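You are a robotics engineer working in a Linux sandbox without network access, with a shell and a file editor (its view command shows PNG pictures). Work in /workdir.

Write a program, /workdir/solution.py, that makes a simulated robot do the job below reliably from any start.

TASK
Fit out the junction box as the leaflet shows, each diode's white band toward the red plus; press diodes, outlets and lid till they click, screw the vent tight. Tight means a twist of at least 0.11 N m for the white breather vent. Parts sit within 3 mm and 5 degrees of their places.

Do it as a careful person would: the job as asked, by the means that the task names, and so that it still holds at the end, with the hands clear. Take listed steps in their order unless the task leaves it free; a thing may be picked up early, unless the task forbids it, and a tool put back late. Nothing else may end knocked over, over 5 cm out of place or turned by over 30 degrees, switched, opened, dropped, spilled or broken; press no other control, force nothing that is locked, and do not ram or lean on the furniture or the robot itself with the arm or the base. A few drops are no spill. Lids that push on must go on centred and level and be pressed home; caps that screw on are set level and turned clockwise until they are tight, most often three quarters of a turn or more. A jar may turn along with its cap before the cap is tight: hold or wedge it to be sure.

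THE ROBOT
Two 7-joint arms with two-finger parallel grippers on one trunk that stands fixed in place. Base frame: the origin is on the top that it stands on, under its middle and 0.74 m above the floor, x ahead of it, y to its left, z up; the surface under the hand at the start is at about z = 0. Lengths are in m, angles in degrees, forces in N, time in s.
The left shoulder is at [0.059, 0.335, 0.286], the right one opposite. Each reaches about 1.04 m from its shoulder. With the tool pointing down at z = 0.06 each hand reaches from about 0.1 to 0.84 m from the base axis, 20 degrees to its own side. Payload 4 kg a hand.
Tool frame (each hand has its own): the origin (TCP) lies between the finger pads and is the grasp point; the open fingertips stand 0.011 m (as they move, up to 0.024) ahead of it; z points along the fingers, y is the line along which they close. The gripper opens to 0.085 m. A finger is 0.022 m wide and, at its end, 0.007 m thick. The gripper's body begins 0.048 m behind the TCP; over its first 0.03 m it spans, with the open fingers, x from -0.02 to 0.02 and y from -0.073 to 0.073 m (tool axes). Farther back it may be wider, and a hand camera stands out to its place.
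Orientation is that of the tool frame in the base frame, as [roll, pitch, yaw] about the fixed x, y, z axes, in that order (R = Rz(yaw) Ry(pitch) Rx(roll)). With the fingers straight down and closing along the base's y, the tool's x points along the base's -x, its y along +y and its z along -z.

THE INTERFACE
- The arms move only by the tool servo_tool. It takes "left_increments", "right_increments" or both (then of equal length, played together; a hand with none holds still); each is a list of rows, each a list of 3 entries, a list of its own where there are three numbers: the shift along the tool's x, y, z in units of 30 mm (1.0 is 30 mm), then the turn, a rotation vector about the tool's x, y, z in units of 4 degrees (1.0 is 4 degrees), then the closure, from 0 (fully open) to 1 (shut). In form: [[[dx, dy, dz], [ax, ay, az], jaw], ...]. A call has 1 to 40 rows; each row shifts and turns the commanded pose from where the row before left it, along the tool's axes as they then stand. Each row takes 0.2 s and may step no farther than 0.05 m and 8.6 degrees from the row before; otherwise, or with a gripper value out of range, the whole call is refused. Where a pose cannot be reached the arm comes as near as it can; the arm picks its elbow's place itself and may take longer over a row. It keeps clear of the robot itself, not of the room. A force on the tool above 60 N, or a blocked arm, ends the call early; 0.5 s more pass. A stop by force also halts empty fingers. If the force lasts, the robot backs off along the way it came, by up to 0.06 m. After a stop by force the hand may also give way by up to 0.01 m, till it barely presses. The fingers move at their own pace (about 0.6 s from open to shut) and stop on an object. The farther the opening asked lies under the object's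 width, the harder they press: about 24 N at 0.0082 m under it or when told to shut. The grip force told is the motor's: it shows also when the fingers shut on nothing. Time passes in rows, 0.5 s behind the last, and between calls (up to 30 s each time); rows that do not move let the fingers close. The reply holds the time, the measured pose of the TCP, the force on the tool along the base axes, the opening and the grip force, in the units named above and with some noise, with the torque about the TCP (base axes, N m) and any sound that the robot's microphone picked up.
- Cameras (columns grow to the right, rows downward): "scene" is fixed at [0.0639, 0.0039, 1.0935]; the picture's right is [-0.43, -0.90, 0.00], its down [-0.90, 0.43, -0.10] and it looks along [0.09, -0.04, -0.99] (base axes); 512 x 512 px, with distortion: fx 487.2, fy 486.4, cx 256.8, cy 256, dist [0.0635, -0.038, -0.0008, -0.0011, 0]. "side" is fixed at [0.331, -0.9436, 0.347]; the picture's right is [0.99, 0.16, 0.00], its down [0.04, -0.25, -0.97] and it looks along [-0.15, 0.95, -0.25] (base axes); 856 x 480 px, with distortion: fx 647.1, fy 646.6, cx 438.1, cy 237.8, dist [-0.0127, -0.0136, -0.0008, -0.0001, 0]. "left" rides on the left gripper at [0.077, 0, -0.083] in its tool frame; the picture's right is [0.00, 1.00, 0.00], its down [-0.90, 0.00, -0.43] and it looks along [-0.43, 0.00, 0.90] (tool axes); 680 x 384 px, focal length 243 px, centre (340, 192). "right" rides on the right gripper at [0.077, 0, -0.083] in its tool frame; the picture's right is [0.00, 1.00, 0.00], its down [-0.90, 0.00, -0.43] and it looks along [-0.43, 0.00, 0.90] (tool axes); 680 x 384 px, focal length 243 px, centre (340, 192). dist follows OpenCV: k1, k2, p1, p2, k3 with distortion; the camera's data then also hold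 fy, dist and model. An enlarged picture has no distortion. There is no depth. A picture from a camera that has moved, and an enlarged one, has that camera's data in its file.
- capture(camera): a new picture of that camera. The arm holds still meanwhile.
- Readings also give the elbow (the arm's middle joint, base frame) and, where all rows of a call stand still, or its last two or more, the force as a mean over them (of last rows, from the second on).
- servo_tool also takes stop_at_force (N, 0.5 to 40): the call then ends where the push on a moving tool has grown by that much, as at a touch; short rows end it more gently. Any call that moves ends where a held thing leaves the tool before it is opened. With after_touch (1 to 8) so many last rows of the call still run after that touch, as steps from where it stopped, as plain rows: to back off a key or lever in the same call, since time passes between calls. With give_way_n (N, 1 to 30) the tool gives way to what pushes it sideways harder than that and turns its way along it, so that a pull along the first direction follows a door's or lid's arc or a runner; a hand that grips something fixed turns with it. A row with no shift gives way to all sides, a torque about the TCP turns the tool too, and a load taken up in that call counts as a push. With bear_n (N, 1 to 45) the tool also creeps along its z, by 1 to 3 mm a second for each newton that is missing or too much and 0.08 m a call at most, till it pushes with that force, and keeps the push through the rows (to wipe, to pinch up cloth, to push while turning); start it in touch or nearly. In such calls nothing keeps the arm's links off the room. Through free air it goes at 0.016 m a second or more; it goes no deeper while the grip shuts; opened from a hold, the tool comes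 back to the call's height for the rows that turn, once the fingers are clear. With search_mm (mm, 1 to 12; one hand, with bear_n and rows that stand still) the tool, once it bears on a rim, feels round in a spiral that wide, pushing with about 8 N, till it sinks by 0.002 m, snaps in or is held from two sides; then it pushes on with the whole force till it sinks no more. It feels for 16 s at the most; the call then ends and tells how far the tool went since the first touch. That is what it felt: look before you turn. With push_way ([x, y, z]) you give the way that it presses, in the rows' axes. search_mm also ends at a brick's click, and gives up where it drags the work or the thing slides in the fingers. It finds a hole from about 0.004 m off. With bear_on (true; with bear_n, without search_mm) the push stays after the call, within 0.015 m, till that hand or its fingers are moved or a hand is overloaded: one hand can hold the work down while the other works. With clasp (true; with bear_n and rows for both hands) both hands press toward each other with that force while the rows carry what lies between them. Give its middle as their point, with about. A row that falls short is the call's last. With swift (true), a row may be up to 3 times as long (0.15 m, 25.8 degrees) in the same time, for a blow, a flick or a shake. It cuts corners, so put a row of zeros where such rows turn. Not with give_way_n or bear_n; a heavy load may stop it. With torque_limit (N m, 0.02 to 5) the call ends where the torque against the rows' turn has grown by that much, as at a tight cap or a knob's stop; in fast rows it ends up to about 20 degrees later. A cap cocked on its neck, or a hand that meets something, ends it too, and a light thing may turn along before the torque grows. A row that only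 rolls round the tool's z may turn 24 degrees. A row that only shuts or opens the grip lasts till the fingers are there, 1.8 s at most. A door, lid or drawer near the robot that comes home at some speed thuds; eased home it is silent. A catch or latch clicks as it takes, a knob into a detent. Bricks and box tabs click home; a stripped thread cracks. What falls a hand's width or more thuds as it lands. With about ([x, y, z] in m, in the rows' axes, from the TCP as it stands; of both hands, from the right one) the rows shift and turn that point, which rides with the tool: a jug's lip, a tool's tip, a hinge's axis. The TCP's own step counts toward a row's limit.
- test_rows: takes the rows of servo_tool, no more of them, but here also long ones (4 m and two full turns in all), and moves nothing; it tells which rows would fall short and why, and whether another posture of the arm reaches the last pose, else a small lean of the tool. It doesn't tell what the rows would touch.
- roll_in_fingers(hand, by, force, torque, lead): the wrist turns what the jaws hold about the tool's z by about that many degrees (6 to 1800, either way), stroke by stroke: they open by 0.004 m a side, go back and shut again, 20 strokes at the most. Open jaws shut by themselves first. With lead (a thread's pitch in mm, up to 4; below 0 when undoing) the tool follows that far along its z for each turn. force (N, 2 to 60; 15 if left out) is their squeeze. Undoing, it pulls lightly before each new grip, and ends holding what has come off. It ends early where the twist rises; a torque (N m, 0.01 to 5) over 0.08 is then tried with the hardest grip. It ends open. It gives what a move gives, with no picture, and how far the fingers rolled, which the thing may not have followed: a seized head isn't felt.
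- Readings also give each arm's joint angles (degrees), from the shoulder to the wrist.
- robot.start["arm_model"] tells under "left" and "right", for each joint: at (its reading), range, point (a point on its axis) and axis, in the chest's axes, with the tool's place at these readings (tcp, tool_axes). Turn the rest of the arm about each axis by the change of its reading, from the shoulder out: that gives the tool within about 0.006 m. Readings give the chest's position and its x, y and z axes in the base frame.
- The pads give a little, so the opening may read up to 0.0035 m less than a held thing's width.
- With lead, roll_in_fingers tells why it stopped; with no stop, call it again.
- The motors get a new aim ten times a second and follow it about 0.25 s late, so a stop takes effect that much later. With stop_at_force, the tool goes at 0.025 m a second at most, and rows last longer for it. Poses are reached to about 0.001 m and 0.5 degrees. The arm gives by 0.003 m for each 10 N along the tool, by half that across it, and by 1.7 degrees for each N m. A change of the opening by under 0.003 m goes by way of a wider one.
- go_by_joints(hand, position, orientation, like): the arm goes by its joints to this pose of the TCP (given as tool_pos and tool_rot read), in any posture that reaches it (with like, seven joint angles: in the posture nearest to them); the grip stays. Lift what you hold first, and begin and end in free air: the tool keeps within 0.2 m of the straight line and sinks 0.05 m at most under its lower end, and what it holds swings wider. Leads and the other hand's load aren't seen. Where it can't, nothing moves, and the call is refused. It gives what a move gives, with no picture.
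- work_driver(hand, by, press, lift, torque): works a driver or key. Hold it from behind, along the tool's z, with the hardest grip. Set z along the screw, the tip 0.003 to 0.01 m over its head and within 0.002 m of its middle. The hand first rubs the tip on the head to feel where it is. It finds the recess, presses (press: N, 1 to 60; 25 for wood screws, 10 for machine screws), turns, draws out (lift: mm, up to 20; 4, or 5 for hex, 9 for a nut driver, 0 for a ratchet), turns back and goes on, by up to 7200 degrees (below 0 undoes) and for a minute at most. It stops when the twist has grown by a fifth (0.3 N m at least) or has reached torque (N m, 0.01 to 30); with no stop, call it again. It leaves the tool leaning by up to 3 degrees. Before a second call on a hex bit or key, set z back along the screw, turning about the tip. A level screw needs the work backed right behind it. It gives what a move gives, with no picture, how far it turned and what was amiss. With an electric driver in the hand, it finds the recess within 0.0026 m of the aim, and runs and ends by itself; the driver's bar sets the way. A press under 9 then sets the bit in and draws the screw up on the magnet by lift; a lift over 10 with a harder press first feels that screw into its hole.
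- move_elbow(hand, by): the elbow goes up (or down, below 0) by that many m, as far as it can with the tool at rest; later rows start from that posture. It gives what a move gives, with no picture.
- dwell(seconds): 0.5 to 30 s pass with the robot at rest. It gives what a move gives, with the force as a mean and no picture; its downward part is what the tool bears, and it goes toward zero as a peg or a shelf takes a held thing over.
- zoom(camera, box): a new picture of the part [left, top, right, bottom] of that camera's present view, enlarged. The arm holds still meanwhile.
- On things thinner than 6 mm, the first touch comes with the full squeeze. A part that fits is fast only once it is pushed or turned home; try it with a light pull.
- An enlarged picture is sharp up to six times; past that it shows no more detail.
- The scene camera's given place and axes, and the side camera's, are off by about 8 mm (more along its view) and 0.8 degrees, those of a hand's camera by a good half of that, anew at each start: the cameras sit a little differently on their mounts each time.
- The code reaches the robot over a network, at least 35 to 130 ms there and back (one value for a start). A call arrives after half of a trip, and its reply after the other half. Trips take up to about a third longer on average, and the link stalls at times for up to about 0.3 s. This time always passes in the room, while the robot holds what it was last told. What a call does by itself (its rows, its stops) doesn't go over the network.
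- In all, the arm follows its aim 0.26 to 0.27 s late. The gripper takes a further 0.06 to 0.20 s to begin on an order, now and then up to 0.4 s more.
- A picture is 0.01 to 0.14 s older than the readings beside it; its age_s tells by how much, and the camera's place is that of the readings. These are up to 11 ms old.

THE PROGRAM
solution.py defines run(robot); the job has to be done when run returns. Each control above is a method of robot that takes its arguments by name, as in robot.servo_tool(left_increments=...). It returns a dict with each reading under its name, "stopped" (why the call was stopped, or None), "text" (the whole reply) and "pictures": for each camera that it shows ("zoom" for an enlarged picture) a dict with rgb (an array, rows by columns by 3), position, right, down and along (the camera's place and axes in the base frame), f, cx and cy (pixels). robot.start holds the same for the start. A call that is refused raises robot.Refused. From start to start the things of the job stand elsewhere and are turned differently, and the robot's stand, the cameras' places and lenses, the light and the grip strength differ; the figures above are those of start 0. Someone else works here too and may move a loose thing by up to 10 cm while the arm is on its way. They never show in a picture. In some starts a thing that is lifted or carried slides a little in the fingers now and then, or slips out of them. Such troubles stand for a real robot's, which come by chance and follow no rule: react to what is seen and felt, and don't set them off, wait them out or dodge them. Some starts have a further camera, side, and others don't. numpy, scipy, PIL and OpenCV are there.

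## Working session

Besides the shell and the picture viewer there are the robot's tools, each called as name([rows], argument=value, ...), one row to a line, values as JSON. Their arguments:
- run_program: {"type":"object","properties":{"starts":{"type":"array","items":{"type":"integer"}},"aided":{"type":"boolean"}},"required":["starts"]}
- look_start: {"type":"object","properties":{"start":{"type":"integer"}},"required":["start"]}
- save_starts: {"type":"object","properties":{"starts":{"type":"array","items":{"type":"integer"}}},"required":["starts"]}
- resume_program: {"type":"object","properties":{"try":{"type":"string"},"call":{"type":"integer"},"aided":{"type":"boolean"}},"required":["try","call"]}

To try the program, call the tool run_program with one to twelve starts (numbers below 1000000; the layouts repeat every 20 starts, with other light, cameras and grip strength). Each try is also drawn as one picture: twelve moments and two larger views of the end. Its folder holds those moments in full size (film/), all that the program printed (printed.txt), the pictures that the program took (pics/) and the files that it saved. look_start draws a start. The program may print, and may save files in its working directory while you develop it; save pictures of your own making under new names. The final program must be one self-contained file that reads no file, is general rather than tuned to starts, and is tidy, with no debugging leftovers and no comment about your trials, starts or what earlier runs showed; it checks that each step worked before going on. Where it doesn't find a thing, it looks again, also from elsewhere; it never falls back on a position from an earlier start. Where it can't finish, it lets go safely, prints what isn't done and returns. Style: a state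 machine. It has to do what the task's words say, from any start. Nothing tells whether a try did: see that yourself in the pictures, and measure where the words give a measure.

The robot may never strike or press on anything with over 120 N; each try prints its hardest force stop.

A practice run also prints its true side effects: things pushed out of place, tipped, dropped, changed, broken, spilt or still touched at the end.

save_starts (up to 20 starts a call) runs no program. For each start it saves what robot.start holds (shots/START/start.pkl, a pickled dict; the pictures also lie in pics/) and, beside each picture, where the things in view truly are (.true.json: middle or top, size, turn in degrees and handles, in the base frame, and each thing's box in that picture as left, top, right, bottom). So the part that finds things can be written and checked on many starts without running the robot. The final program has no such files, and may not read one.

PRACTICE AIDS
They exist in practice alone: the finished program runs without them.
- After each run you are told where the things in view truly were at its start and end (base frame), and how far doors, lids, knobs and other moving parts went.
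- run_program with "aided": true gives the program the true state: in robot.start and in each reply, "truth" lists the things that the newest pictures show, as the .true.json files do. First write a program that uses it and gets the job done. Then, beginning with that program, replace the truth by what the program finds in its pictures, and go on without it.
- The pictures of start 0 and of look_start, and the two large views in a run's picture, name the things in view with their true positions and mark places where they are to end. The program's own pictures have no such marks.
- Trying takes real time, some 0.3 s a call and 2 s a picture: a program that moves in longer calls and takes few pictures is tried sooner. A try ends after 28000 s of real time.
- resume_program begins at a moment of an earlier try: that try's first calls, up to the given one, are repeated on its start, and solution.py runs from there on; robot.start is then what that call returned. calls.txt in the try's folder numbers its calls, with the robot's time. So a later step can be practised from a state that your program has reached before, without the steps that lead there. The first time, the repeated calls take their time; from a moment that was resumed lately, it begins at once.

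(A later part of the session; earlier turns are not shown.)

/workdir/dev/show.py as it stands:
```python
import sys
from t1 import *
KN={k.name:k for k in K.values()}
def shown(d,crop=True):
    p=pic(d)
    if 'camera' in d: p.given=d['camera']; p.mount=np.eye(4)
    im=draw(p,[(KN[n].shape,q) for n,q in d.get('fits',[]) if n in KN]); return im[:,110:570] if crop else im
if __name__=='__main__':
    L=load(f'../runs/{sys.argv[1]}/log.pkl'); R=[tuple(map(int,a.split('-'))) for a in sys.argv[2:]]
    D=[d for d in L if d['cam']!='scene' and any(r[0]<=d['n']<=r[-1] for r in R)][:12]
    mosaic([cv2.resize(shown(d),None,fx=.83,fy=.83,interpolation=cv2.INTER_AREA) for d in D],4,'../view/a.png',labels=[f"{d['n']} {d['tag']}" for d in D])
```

run_program(starts=[109,110,111,112,113,114,115,116,117,118])

```text
start 109: the program ran to its end; ended at 838 s after 445 calls; force stops 0; side effects: none; picture: runs/038_start109/film.png
truly, at the start (base frame, m): brass terminal block middle [0.228, -0.078, 0.005], turned 37.0 degrees; brass terminal block middle [0.151, 0.169, 0.005], turned -7.0 degrees; brass terminal block middle [0.187, 0.028, 0.005], turned 69.0 degrees; brass terminal block middle [0.212, 0.238, 0.005], turned -108.0 degrees; bypass diode middle [0.083, 0.18, 0.01], turned 53.0 degrees; bypass diode middle [0.429, -0.03, 0.01], turned 104.0 degrees; bypass diode middle [0.379, 0.274, 0.007], turned -138.0 degrees; red cable outlet middle [0.253, 0.123, 0.01], turned 73.0 degrees; blue cable outlet middle [0.092, -0.233, 0.01], turned 93.0 degrees; finned lid middle [0.3, -0.211, 0.011], turned 172.0 degrees; white breather vent middle [0.446, -0.087, 0.01], turned -141.0 degrees; junction box leaflet middle [0.587, -0.03, 0.133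], turned -90.0 degrees; diode board middle [0.369, 0.187, 0.006], turned -89.0 degrees; junction box housing middle [0.328, -0.03, 0.021], turned -90.0 degrees; scrap tray middle [0.378, 0.38, 0.015], turned -90.0 degrees; worn wheel middle [0.238, 0.39, 0.013], turned -90.0 degrees
truly, at the end (base frame, m): brass terminal block middle [0.334, -0.042, 0.015], turned -90.0 degrees; brass terminal block middle [0.334, 0.01, 0.015], turned -90.0 degrees; brass terminal block middle [0.334, -0.016, 0.015], turned 90.0 degrees; brass terminal block middle [0.335, -0.068, 0.015], turned -90.0 degrees; bypass diode middle [0.334, -0.029, 0.023], turned -90.0 degrees; bypass diode middle [0.334, -0.003, 0.023], turned -90.0 degrees; bypass diode middle [0.334, -0.055, 0.023], turned -90.0 degrees; red cable outlet middle [0.279, 0.009, 0.026], turned -90.0 degrees; blue cable outlet middle [0.279, -0.069, 0.026], turned -90.0 degrees; finned lid middle [0.328, -0.029, 0.042], turned 90.0 degrees; white breather vent middle [0.328, -0.029, 0.056], turned -131.0 degrees; untidy teal t-shirt middle [0.266, -0.74, 0.008], its own corners (two of the hem, then the upper outer ends) [[0.075, -0.647, 0.002], [0.183, -0.56, 0.002], [0.081, -0.749, 0.008], [0.068, -0.673, 0.001]], the middle of its top edge [0.403, -0.553, 0.011], 33% lying open; roller parts board middle [0.318, 0.67, 0.01], turned -90.0 degrees; new wheel middle [0.378, 0.67, 0.021], turned -90.0 degrees; worn wheel middle [0.238, 0.39, 0.013], turned -90.0 degrees; scrap tray middle [0.378, 0.38, 0.015], turned -90.0 degrees
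All parts are fitted.

start 110: the program ran to its end; ended at 788 s after 447 calls; force stops 0; side effects: none; picture: runs/038_start110/film.png
truly, at the start (base frame, m): brass terminal block middle [0.474, -0.142, 0.005], turned -171.0 degrees; brass terminal block middle [0.245, -0.112, 0.005], turned 91.0 degrees; brass terminal block middle [0.317, 0.207, 0.005], turned -58.0 degrees; brass terminal block middle [0.495, 0.108, 0.005], turned 82.0 degrees; bypass diode middle [0.412, 0.245, 0.01], turned 82.0 degrees; bypass diode middle [0.235, 0.083, 0.01], turned 51.0 degrees; bypass diode middle [0.297, -0.256, 0.01], turned -42.0 degrees; red cable outlet middle [0.231, -0.039, 0.01], turned -14.0 degrees; blue cable outlet middle [0.221, -0.19, 0.01], turned 163.0 degrees; finned lid middle [0.411, -0.298, 0.011], turned 73.0 degrees; white breather vent middle [0.482, -0.053, 0.01], turned 121.0 degrees; diode board middle [0.408, 0.11, 0.006], turned -90.0 degrees; junction box leaflet middle [0.637, -0.08, 0.133], turned -90.0 degrees; junction box housing middle [0.378, -0.08, 0.021], turned -90.0 degrees; scrap tray middle [0.428, 0.33, 0.015], turned -90.0 degrees; worn wheel middle [0.288, 0.34, 0.013], turned -90.0 degrees
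truly, at the end (base frame, m): brass terminal block middle [0.384, -0.118, 0.015], turned -90.0 degrees; brass terminal block middle [0.384, -0.092, 0.015], turned 90.0 degrees; brass terminal block middle [0.384, -0.067, 0.015], turned -90.0 degrees; brass terminal block middle [0.384, -0.041, 0.015], turned -90.0 degrees; bypass diode middle [0.384, -0.054, 0.023], turned -90.0 degrees; bypass diode middle [0.384, -0.08, 0.023], turned -90.0 degrees; bypass diode middle [0.384, -0.105, 0.023], turned -90.0 degrees; red cable outlet middle [0.328, -0.041, 0.026], turned -89.0 degrees; blue cable outlet middle [0.329, -0.119, 0.026], turned -90.0 degrees; finned lid middle [0.378, -0.079, 0.042], turned 90.0 degrees; white breather vent middle [0.378, -0.079, 0.056], turned 111.0 degrees; roller parts board middle [0.368, 0.62, 0.01], turned -90.0 degrees; untidy teal t-shirt middle [0.316, -0.79, 0.008], its own corners (two of the hem, then the upper outer ends) [[0.125, -0.697, 0.002], [0.233, -0.61, 0.002], [0.131, -0.799, 0.008], [0.118, -0.723, 0.001]], the middle of its top edge [0.453, -0.603, 0.011], 33% lying open; new wheel middle [0.428, 0.62, 0.021], turned -90.0 degrees; worn wheel middle [0.288, 0.34, 0.013], turned -90.0 degrees
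pick: the terminal block is not where it should be
All parts are fitted.

start 111: the program ran to its end; ended at 737 s after 412 calls; force stops 0; side effects: none; picture: runs/038_start111/film.png
truly, at the start (base frame, m): brass terminal block middle [0.269, 0.325, 0.005], turned 151.0 degrees; brass terminal block middle [0.256, 0.126, 0.005], turned 149.0 degrees; brass terminal block middle [0.358, -0.113, 0.005], turned 14.0 degrees; brass terminal block middle [0.187, 0.233, 0.005], turned 13.0 degrees; bypass diode middle [0.268, 0.068, 0.01], turned 68.0 degrees; bypass diode middle [0.442, -0.122, 0.01], turned -93.0 degrees; bypass diode middle [0.488, 0.185, 0.01], turned 142.0 degrees; red cable outlet middle [0.231, -0.029, 0.01], turned 75.0 degrees; blue cable outlet middle [0.097, -0.221, 0.01], turned 160.0 degrees; finned lid middle [0.464, -0.274, 0.011], turned 61.0 degrees; white breather vent middle [0.225, 0.378, 0.01], turned -50.0 degrees; roller leaflet middle [0.637, 0.58, 0.133], turned -90.0 degrees; scrap tray middle [0.428, 0.43, 0.015], turned -90.0 degrees; junction box housing middle [0.378, 0.02, 0.021], turned -90.0 degrees; junction box leaflet middle [0.624, 0.037, 0.133], turned -92.0 degrees; diode board middle [0.408, 0.21, 0.006], turned -90.0 degrees
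truly, at the end (base frame, m): brass terminal block middle [0.384, 0.033, 0.015], turned 90.0 degrees; bypass diode middle [0.384, 0.02, 0.023], turned -90.0 degrees; red cable outlet middle [0.328, 0.058, 0.026], turned -90.0 degrees; blue cable outlet middle [0.329, -0.02, 0.026], turned -90.0 degrees; finned lid middle [0.378, 0.02, 0.042], turned 90.0 degrees; white breather vent middle [0.378, 0.02, 0.056], turned -118.0 degrees; untidy teal t-shirt middle [0.316, -0.69, 0.008], its own corners (two of the hem, then the upper outer ends) [[0.125, -0.597, 0.002], [0.232, -0.51, 0.002], [0.13, -0.699, 0.008], [0.117, -0.623, 0.001]], the middle of its top edge [0.453, -0.503, 0.011], 33% lying open; roller parts board middle [0.368, 0.72, 0.01], turned -90.0 degrees; worn wheel middle [0.288, 0.44, 0.013], turned -90.0 degrees; new wheel middle [0.428, 0.72, 0.021], turned -90.0 degrees; scrap tray middle [0.428, 0.43, 0.015], turned -90.0 degrees
All parts are fitted.

start 112: the program ran to its end; ended at 943 s after 534 calls; force stops 0; side effects: none; picture: runs/038_start112/film.png
truly, at the start (base frame, m): brass terminal block middle [0.486, -0.008, 0.005], turned -113.0 degrees; brass terminal block middle [0.115, 0.206, 0.005], turned -123.0 degrees; brass terminal block middle [0.5, 0.167, 0.005], turned 129.0 degrees; brass terminal block middle [0.116, 0.051, 0.005], turned 41.0 degrees; bypass diode middle [0.456, -0.203, 0.01], turned 115.0 degrees; bypass diode middle [0.314, 0.141, 0.01], turned 111.0 degrees; bypass diode middle [0.273, 0.213, 0.01], turned 7.0 degrees; red cable outlet middle [0.26, 0.071, 0.01], turned -42.0 degrees; blue cable outlet middle [0.226, -0.119, 0.01], turned 122.0 degrees; finned lid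 middle [0.368, -0.332, 0.011], turned 19.0 degrees; white breather vent middle [0.257, -0.004, 0.01], turned -86.0 degrees; diode board middle [0.408, 0.11, 0.006], turned -90.0 degrees; junction box leaflet middle [0.637, -0.08, 0.133], turned -90.0 degrees; junction box housing middle [0.378, -0.08, 0.021], turned -90.0 degrees; scrap tray middle [0.428, 0.33, 0.015], turned -90.0 degrees; worn wheel middle [0.288, 0.34, 0.013], turned -90.0 degrees
truly, at the end (base frame, m): brass terminal block middle [0.384, -0.093, 0.015], turned -90.0 degrees; brass terminal block middle [0.384, -0.119, 0.015], turned -90.0 degrees; brass terminal block middle [0.384, -0.067, 0.015], turned 91.0 degrees; brass terminal block middle [0.384, -0.041, 0.015], turned -89.0 degrees; bypass diode middle [0.384, -0.054, 0.023], turned -90.0 degrees; bypass diode middle [0.384, -0.08, 0.023], turned -90.0 degrees; bypass diode middle [0.384, -0.106, 0.023], turned -90.0 degrees; red cable outlet middle [0.328, -0.041, 0.026], turned -90.0 degrees; blue cable outlet middle [0.329, -0.119, 0.026], turned -90.0 degrees; finned lid middle [0.378, -0.08, 0.042], turned 90.0 degrees; white breather vent middle [0.378, -0.08, 0.056], turned -101.0 degrees; roller parts board middle [0.368, 0.62, 0.01], turned -90.0 degrees; untidy teal t-shirt middle [0.316, -0.79, 0.008], its own corners (two of the hem, then the upper outer ends) [[0.125, -0.697, 0.002], [0.232, -0.61, 0.002], [0.13, -0.799, 0.008], [0.117, -0.723, 0.001]], the middle of its top edge [0.453, -0.603, 0.011], 33% lying open; new wheel middle [0.428, 0.62, 0.021], turned -90.0 degrees; worn wheel middle [0.288, 0.34, 0.013], turned -90.0 degrees
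pick: the terminal block is not where it should be
insert: the diode does not go in
All parts are fitted.

start 113: the program ran to its end; ended at 849 s after 462 calls; force stops 0; side effects: none; picture: runs/038_start113/film.png
truly, at the start (base frame, m): brass terminal block middle [0.281, 0.169, 0.005], turned -39.0 degrees; brass terminal block middle [0.316, 0.322, 0.005], turned -97.0 degrees; brass terminal block middle [0.484, 0.337, 0.005], turned 94.0 degrees; brass terminal block middle [0.26, 0.075, 0.005], turned 11.0 degrees; bypass diode middle [0.241, -0.052, 0.01], turned 10.0 degrees; bypass diode middle [0.301, 0.267, 0.01], turned -128.0 degrees; bypass diode middle [0.178, 0.3, 0.01], turned -11.0 degrees; red cable outlet middle [0.261, -0.122, 0.01], turned 47.0 degrees; blue cable outlet middle [0.157, -0.256, 0.01], turned -25.0 degrees; finned lid middle [0.416, -0.177, 0.011], turned -101.0 degrees; white breather vent middle [0.532, 0.285, 0.01], turned -12.0 degrees; roller leaflet middle [0.636, 0.58, 0.133], turned -90.0 degrees; junction box housing middle [0.378, 0.02, 0.021], turned -90.0 degrees; scrap tray middle [0.428, 0.43, 0.015], turned -90.0 degrees; new wheel middle [0.428, 0.72, 0.021], turned -90.0 degrees; junction box leaflet middle [0.637, 0.02, 0.133], turned -90.0 degrees
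truly, at the end (base frame, m): brass terminal block middle [0.384, 0.033, 0.015], turned -90.0 degrees; brass terminal block middle [0.385, -0.019, 0.015], turned -90.0 degrees; brass terminal block middle [0.384, 0.059, 0.015], turned -90.0 degrees; brass terminal block middle [0.384, 0.007, 0.015], turned -90.0 degrees; bypass diode middle [0.384, 0.021, 0.023], turned -90.0 degrees; bypass diode middle [0.384, -0.006, 0.023], turned -90.0 degrees; bypass diode middle [0.384, 0.046, 0.023], turned -90.0 degrees; red cable outlet middle [0.328, 0.059, 0.026], turned -90.0 degrees; blue cable outlet middle [0.329, -0.019, 0.026], turned -90.0 degrees; finned lid middle [0.378, 0.02, 0.042], turned 90.0 degrees; white breather vent middle [0.378, 0.02, 0.056], turned -26.0 degrees; untidy teal t-shirt middle [0.316, -0.69, 0.008], its own corners (two of the hem, then the upper outer ends) [[0.125, -0.597, 0.002], [0.233, -0.51, 0.002], [0.131, -0.699, 0.008], [0.118, -0.623, 0.001]], the middle of its top edge [0.453, -0.503, 0.011], 33% lying open; roller parts board middle [0.368, 0.72, 0.01], turned -90.0 degrees; worn wheel middle [0.288, 0.44, 0.013], turned -90.0 degrees; new wheel middle [0.428, 0.72, 0.021], turned -90.0 degrees; scrap tray middle [0.428, 0.43, 0.015], turned -90.0 degrees
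pick: the red outlet is not where it should be
carry: stopped in row 14 (left hand): the held thing left the tool; the commanded pose is now the measured one
All parts are fitted.

start 114: the program ran to its end; ended at 668 s after 392 calls; force stops 0; side effects: none; picture: runs/038_start114/film.png
truly, at the start (base frame, m): brass terminal block middle [0.215, 0.133, 0.005], turned 72.0 degrees; brass terminal block middle [0.2, -0.14, 0.005], turned -173.0 degrees; brass terminal block middle [0.276, -0.001, 0.005], turned 70.0 degrees; brass terminal block middle [0.152, -0.09, 0.005], turned -91.0 degrees; bypass diode middle [0.267, 0.122, 0.01], turned 178.0 degrees; bypass diode middle [0.315, 0.122, 0.01], turned -128.0 degrees; bypass diode middle [0.5, -0.034, 0.01], turned 30.0 degrees; red cable outlet middle [0.416, -0.413, 0.01], turned -37.0 degrees; blue cable outlet middle [0.266, -0.147, 0.01], turned 165.0 degrees; finned lid middle [0.273, -0.35, 0.011], turned 21.0 degrees; white breather vent middle [0.379, 0.14, 0.01], turned -130.0 degrees; scrap tray middle [0.428, 0.23, 0.015], turned -90.0 degrees; junction box leaflet middle [0.637, -0.18, 0.133], turned -90.0 degrees; junction box housing middle [0.378, -0.18, 0.021], turned -90.0 degrees; worn wheel middle [0.288, 0.24, 0.013], turned -90.0 degrees; diode board middle [0.408, 0.01, 0.006], turned -90.0 degrees
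truly, at the end (base frame, m): brass terminal block middle [0.384, -0.141, 0.015], turned 90.0 degrees; brass terminal block middle [0.384, -0.219, 0.015], turned 90.0 degrees; brass terminal block middle [0.384, -0.193, 0.015], turned 90.0 degrees; brass terminal block middle [0.384, -0.167, 0.015], turned 90.0 degrees; bypass diode middle [0.384, -0.154, 0.023], turned -90.0 degrees; bypass diode middle [0.384, -0.18, 0.023], turned -90.0 degrees; bypass diode middle [0.384, -0.206, 0.023], turned -90.0 degrees; red cable outlet middle [0.328, -0.141, 0.026], turned -90.0 degrees; blue cable outlet middle [0.329, -0.219, 0.026], turned -90.0 degrees; finned lid middle [0.378, -0.18, 0.042], turned 91.0 degrees; white breather vent middle [0.378, -0.18, 0.056], turned 176.0 degrees; roller parts board middle [0.368, 0.52, 0.01], turned -90.0 degrees; new wheel middle [0.428, 0.52, 0.021], turned -90.0 degrees; untidy teal t-shirt middle [0.316, -0.89, 0.008], its own corners (two of the hem, then the upper outer ends) [[0.125, -0.797, 0.002], [0.233, -0.71, 0.002], [0.131, -0.899, 0.008], [0.118, -0.823, 0.001]], the middle of its top edge [0.453, -0.703, 0.011], 33% lying open
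All parts are fitted.

start 115: the program ran to its end; ended at 1322 s after 727 calls; force stops 0; side effects: none; picture: runs/038_start115/film.png
truly, at the start (base frame, m): brass terminal block middle [0.256, 0.077, 0.005], turned 112.0 degrees; brass terminal block middle [0.184, 0.144, 0.005], turned 72.0 degrees; brass terminal block middle [0.321, 0.052, 0.005], turned -50.0 degrees; brass terminal block middle [0.257, 0.175, 0.005], turned 174.0 degrees; bypass diode middle [0.255, -0.027, 0.01], turned -140.0 degrees; bypass diode middle [0.476, 0.008, 0.01], turned -173.0 degrees; bypass diode middle [0.448, -0.2, 0.01], turned 126.0 degrees; red cable outlet middle [0.203, -0.034, 0.01], turned -7.0 degrees; blue cable outlet middle [0.189, -0.27, 0.01], turned 170.0 degrees; finned lid middle [0.4, -0.297, 0.011], turned 164.0 degrees; white breather vent middle [0.212, 0.215, 0.01], turned 165.0 degrees; diode board middle [0.408, 0.11, 0.006], turned -90.0 degrees; junction box leaflet middle [0.631, -0.066, 0.133], turned -90.0 degrees; junction box housing middle [0.378, -0.08, 0.021], turned -90.0 degrees; scrap tray middle [0.428, 0.33, 0.015], turned -90.0 degrees; worn wheel middle [0.288, 0.34, 0.013], turned -90.0 degrees
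truly, at the end (base frame, m): brass terminal block middle [0.384, -0.041, 0.015], turned 90.0 degrees; brass terminal block middle [0.384, -0.067, 0.015], turned 91.0 degrees; brass terminal block middle [0.384, -0.092, 0.015], turned -90.0 degrees; brass terminal block middle [0.385, -0.118, 0.015], turned 90.0 degrees; bypass diode middle [0.384, -0.054, 0.023], turned -90.0 degrees; bypass diode middle [0.384, -0.105, 0.023], turned -90.0 degrees; bypass diode middle [0.384, -0.08, 0.023], turned -90.0 degrees; red cable outlet middle [0.328, -0.041, 0.026], turned -90.0 degrees; blue cable outlet middle [0.329, -0.119, 0.026], turned -90.0 degrees; finned lid middle [0.378, -0.08, 0.042], turned -90.0 degrees; white breather vent middle [0.378, -0.08, 0.056], turned -157.0 degrees; roller parts board middle [0.368, 0.62, 0.01], turned -90.0 degrees; untidy teal t-shirt middle [0.316, -0.79, 0.008], its own corners (two of the hem, then the upper outer ends) [[0.125, -0.697, 0.002], [0.233, -0.61, 0.002], [0.131, -0.799, 0.008], [0.118, -0.723, 0.001]], the middle of its top edge [0.453, -0.603, 0.011], 33% lying open; new wheel middle [0.428, 0.62, 0.021], turned -90.0 degrees; worn wheel middle [0.288, 0.34, 0.013], turned -90.0 degrees
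pick: the diode is not where it should be
carry: stopped in row 26 (right hand): the held thing left the tool; the commanded pose is now the measured one
pick: the diode does not come up in the fingers as it should
pick: the fingers do not hold the diode
All parts are fitted.

start 116: the program ran to its end; ended at 668 s after 397 calls; force stops 0; side effects: none; picture: runs/038_start116/film.png
truly, at the start (base frame, m): brass terminal block middle [0.233, -0.172, 0.005], turned -118.0 degrees; brass terminal block middle [0.266, 0.09, 0.005], turned -138.0 degrees; brass terminal block middle [0.245, -0.028, 0.005], turned 8.0 degrees; brass terminal block middle [0.054, -0.216, 0.005], turned -1.0 degrees; bypass diode middle [0.285, 0.158, 0.01], turned 176.0 degrees; bypass diode middle [0.229, 0.025, 0.01], turned -169.0 degrees; bypass diode middle [0.415, -0.051, 0.01], turned 162.0 degrees; red cable outlet middle [0.16, 0.021, 0.01], turned -153.0 degrees; blue cable outlet middle [0.192, -0.09, 0.01], turned 159.0 degrees; finned lid middle [0.343, -0.354, 0.011], turned -149.0 degrees; white breather vent middle [0.124, 0.112, 0.01], turned 96.0 degrees; diode board middle [0.358, 0.06, 0.006], turned -90.0 degrees; junction box leaflet middle [0.573, -0.092, 0.133], turned -92.0 degrees; scrap tray middle [0.378, 0.28, 0.015], turned -90.0 degrees; junction box housing middle [0.328, -0.13, 0.021], turned -90.0 degrees; worn wheel middle [0.238, 0.29, 0.013], turned -90.0 degrees
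truly, at the end (base frame, m): brass terminal block middle [0.334, -0.117, 0.015], turned -90.0 degrees; brass terminal block middle [0.334, -0.143, 0.015], turned -90.0 degrees; brass terminal block middle [0.334, -0.169, 0.015], turned -90.0 degrees; brass terminal block middle [0.334, -0.091, 0.015], turned 91.0 degrees; bypass diode middle [0.334, -0.13, 0.023], turned -90.0 degrees; bypass diode middle [0.334, -0.156, 0.023], turned -90.0 degrees; bypass diode middle [0.334, -0.104, 0.023], turned -90.0 degrees; red cable outlet middle [0.278, -0.091, 0.026], turned -90.0 degrees; blue cable outlet middle [0.279, -0.169, 0.026], turned -90.0 degrees; finned lid middle [0.328, -0.13, 0.042], turned -89.0 degrees; white breather vent middle [0.328, -0.13, 0.056], turned 8.0 degrees; roller parts board middle [0.318, 0.57, 0.01], turned -90.0 degrees; untidy teal t-shirt middle [0.266, -0.84, 0.008], its own corners (two of the hem, then the upper outer ends) [[0.075, -0.747, 0.002], [0.183, -0.66, 0.002], [0.081, -0.849, 0.008], [0.068, -0.773, 0.001]], the middle of its top edge [0.403, -0.653, 0.011], 33% lying open; worn wheel middle [0.238, 0.29, 0.013], turned -90.0 degrees
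All parts are fitted.

start 117: the program ran to its end; ended at 746 s after 426 calls; force stops 0; side effects: none; picture: runs/038_start117/film.png
truly, at the start (base frame, m): brass terminal block middle [0.102, -0.118, 0.005], turned -24.0 degrees; brass terminal block middle [0.403, 0.05, 0.005], turned 137.0 degrees; brass terminal block middle [0.389, -0.015, 0.005], turned 45.0 degrees; brass terminal block middle [0.22, 0.266, 0.005], turned -149.0 degrees; bypass diode middle [0.172, -0.069, 0.01], turned 152.0 degrees; bypass diode middle [0.101, 0.051, 0.01], turned 99.0 degrees; bypass diode middle [0.394, -0.092, 0.01], turned -20.0 degrees; red cable outlet middle [0.375, -0.387, 0.01], turned -169.0 degrees; blue cable outlet middle [0.141, -0.288, 0.01], turned 16.0 degrees; finned lid middle [0.289, -0.24, 0.011], turned 8.0 degrees; white breather vent middle [0.357, 0.229, 0.01], turned 29.0 degrees; junction box leaflet middle [0.537, -0.08, 0.133], turned -90.0 degrees; diode board middle [0.308, 0.11, 0.006], turned -90.0 degrees; junction box housing middle [0.278, -0.08, 0.021], turned -90.0 degrees
truly, at the end (base frame, m): brass terminal block middle [0.284, -0.119, 0.015], turned 90.0 degrees; brass terminal block middle [0.284, -0.067, 0.015], turned -90.0 degrees; brass terminal block middle [0.284, -0.093, 0.015], turned 90.0 degrees; brass terminal block middle [0.284, -0.041, 0.015], turned -90.0 degrees; bypass diode middle [0.284, -0.055, 0.023], turned -90.0 degrees; bypass diode middle [0.284, -0.08, 0.023], turned -90.0 degrees; bypass diode middle [0.284, -0.106, 0.023], turned -90.0 degrees; red cable outlet middle [0.228, -0.041, 0.026], turned -89.0 degrees; blue cable outlet middle [0.229, -0.119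, 0.026], turned -90.0 degrees; finned lid middle [0.278, -0.08, 0.042], turned 90.0 degrees; white breather vent middle [0.278, -0.08, 0.056], turned 42.0 degrees; roller parts board middle [0.268, 0.62, 0.01], turned -90.0 degrees; new wheel middle [0.328, 0.62, 0.021], turned -90.0 degrees; untidy teal t-shirt middle [0.216, -0.79, 0.008], its own corners (two of the hem, then the upper outer ends) [[0.025, -0.697, 0.002], [0.133, -0.61, 0.002], [0.031, -0.799, 0.008], [0.018, -0.723, 0.001]], the middle of its top edge [0.353, -0.603, 0.011], 33% lying open; worn wheel middle [0.188, 0.34, 0.013], turned -90.0 degrees; roller leaflet middle [0.537, 0.48, 0.133], turned -90.0 degrees
All parts are fitted.

start 118: the program ran to its end; ended at 825 s after 466 calls; force stops 0; side effects: none; picture: runs/038_start118/film.png
truly, at the start (base frame, m): brass terminal block middle [0.222, -0.068, 0.005], turned 116.0 degrees; brass terminal block middle [0.291, -0.048, 0.005], turned -85.0 degrees; brass terminal block middle [0.241, 0.026, 0.005], turned -32.0 degrees; brass terminal block middle [0.319, 0.089, 0.005], turned -140.0 degrees; bypass diode middle [0.515, 0.086, 0.01], turned -28.0 degrees; bypass diode middle [0.295, -0.205, 0.007], turned 38.0 degrees; bypass diode middle [0.298, 0.187, 0.01], turned -18.0 degrees; red cable outlet middle [0.144, -0.246, 0.01], turned 132.0 degrees; blue cable outlet middle [0.256, -0.133, 0.01], turned 105.0 degrees; finned lid middle [0.42, -0.397, 0.011], turned 85.0 degrees; white breather vent middle [0.498, -0.089, 0.01], turned 46.0 degrees; junction box leaflet middle [0.637, -0.18, 0.133], turned -90.0 degrees; scrap tray middle [0.428, 0.23, 0.015], turned -90.0 degrees; junction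 box housing middle [0.378, -0.18, 0.021], turned -90.0 degrees; diode board middle [0.408, 0.01, 0.006], turned -90.0 degrees; worn wheel middle [0.288, 0.24, 0.013], turned -90.0 degrees
truly, at the end (base frame, m): brass terminal block middle [0.384, -0.167, 0.015], turned 90.0 degrees; brass terminal block middle [0.384, -0.192, 0.015], turned -90.0 degrees; brass terminal block middle [0.384, -0.141, 0.015], turned -90.0 degrees; brass terminal block middle [0.385, -0.218, 0.015], turned 90.0 degrees; bypass diode middle [0.384, -0.179, 0.023], turned -90.0 degrees; bypass diode middle [0.384, -0.205, 0.023], turned -90.0 degrees; bypass diode middle [0.384, -0.154, 0.023], turned -90.0 degrees; red cable outlet middle [0.329, -0.141, 0.026], turned -90.0 degrees; blue cable outlet middle [0.329, -0.219, 0.026], turned -89.0 degrees; finned lid middle [0.379, -0.179, 0.042], turned -90.0 degrees; white breather vent middle [0.379, -0.179, 0.056], turned 84.0 degrees; roller parts board middle [0.368, 0.52, 0.01], turned -90.0 degrees; new wheel middle [0.428, 0.52, 0.021], turned -90.0 degrees; untidy teal t-shirt middle [0.316, -0.89, 0.008], its own corners (two of the hem, then the upper outer ends) [[0.125, -0.797, 0.002], [0.233, -0.71, 0.002], [0.131, -0.899, 0.008], [0.118, -0.823, 0.001]], the middle of its top edge [0.453, -0.703, 0.011], 33% lying open
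All parts are fitted.
```

```bash
cd /workdir && cp solution.py dev/safe_038.py && cd dev && cat inner2.py | head -30 && OMP_NUM_THREADS=1 python3 inner2.py 1 038
```

```text
"""of each run, the last N pictures that show the row, laid flat"""
import sys,glob,json,cv2,numpy as np
from show import mosaic, C
import pickle
ims=[];lab=[];N=int(sys.argv[1])
for r in sorted(sum((glob.glob(f'../runs/{a}*') for a in sys.argv[2:]),[])):
    n=int(r.split('start')[1])
    h=[v['housing'][:3,3]/1000 for g in sorted(glob.glob('../runs/0*/snaps.pkl')) if int(g.split('start')[1].split('/')[0])%20==n%20 for v in list(pickle.load(open(g,'rb')).values())[-1:]][-1]
    c=np.r_[h[0]*1000,h[1]*1000,32.]; G=C.square(c,150,0.5).transpose(1,0,2)[::-1,::-1][40:-40]; opts=[]
    for f in sorted(glob.glob(r+'/pics/*_zoom.png'),key=lambda f:-int(f.split('/')[-1].split('_')[0])):
        d=json.load(open(f[:-3]+'json')); d=d.get('camera',d) if isinstance(d.get('camera'),dict) else d
        if d['position'][2]>0.6 or np.linalg.norm(np.array(d['position'][:2])*1000-c[:2])>330: continue
        d['rgb']=cv2.imread(f)[:,:,::-1]; p=C.Picture(d,np.eye(4)); px=p.project(G)
        im=C.sample(p.rgb,np.ascontiguousarray(px))*p.contains(px)[...,None]; g=im.min(axis=2)
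        sh=C.shades(im)[50:150,50:250]; br=((sh[...,1]>0.35)&(sh[...,2]>0.08)).mean()
        if br>0.03 and p.contains(px)[60:140,50:250].mean()>0.8: opts.append((-len(opts),f,im))
        if len(opts)==N: break
    for br,f,im in sorted(opts,key=lambda o:-o[0])[:N]:
        ims.append(np.ascontiguousarray(im[:,:,::-1].astype(np.uint8))); lab.append(f"{n} #{f.split('/')[-1][:3]}")
mosaic(ims,5,'../view/a.png',labels=lab)
```

View /workdir/view/a.png

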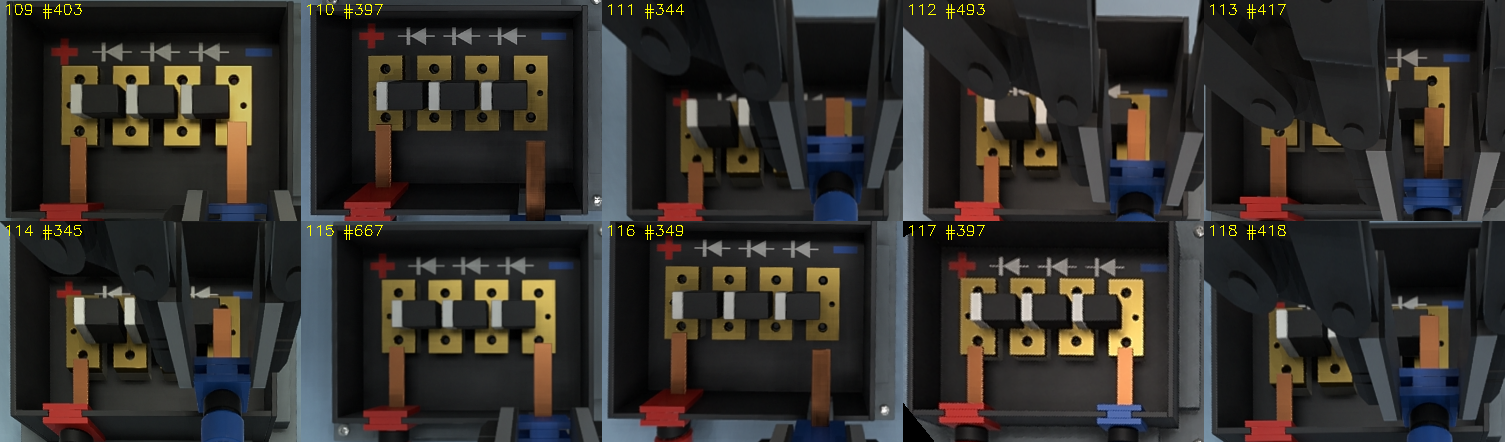

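```bash
cd /workdir/dev && OMP_NUM_THREADS=1 python3 inner2.py 5 038_start111
```

```text
(no output)
```

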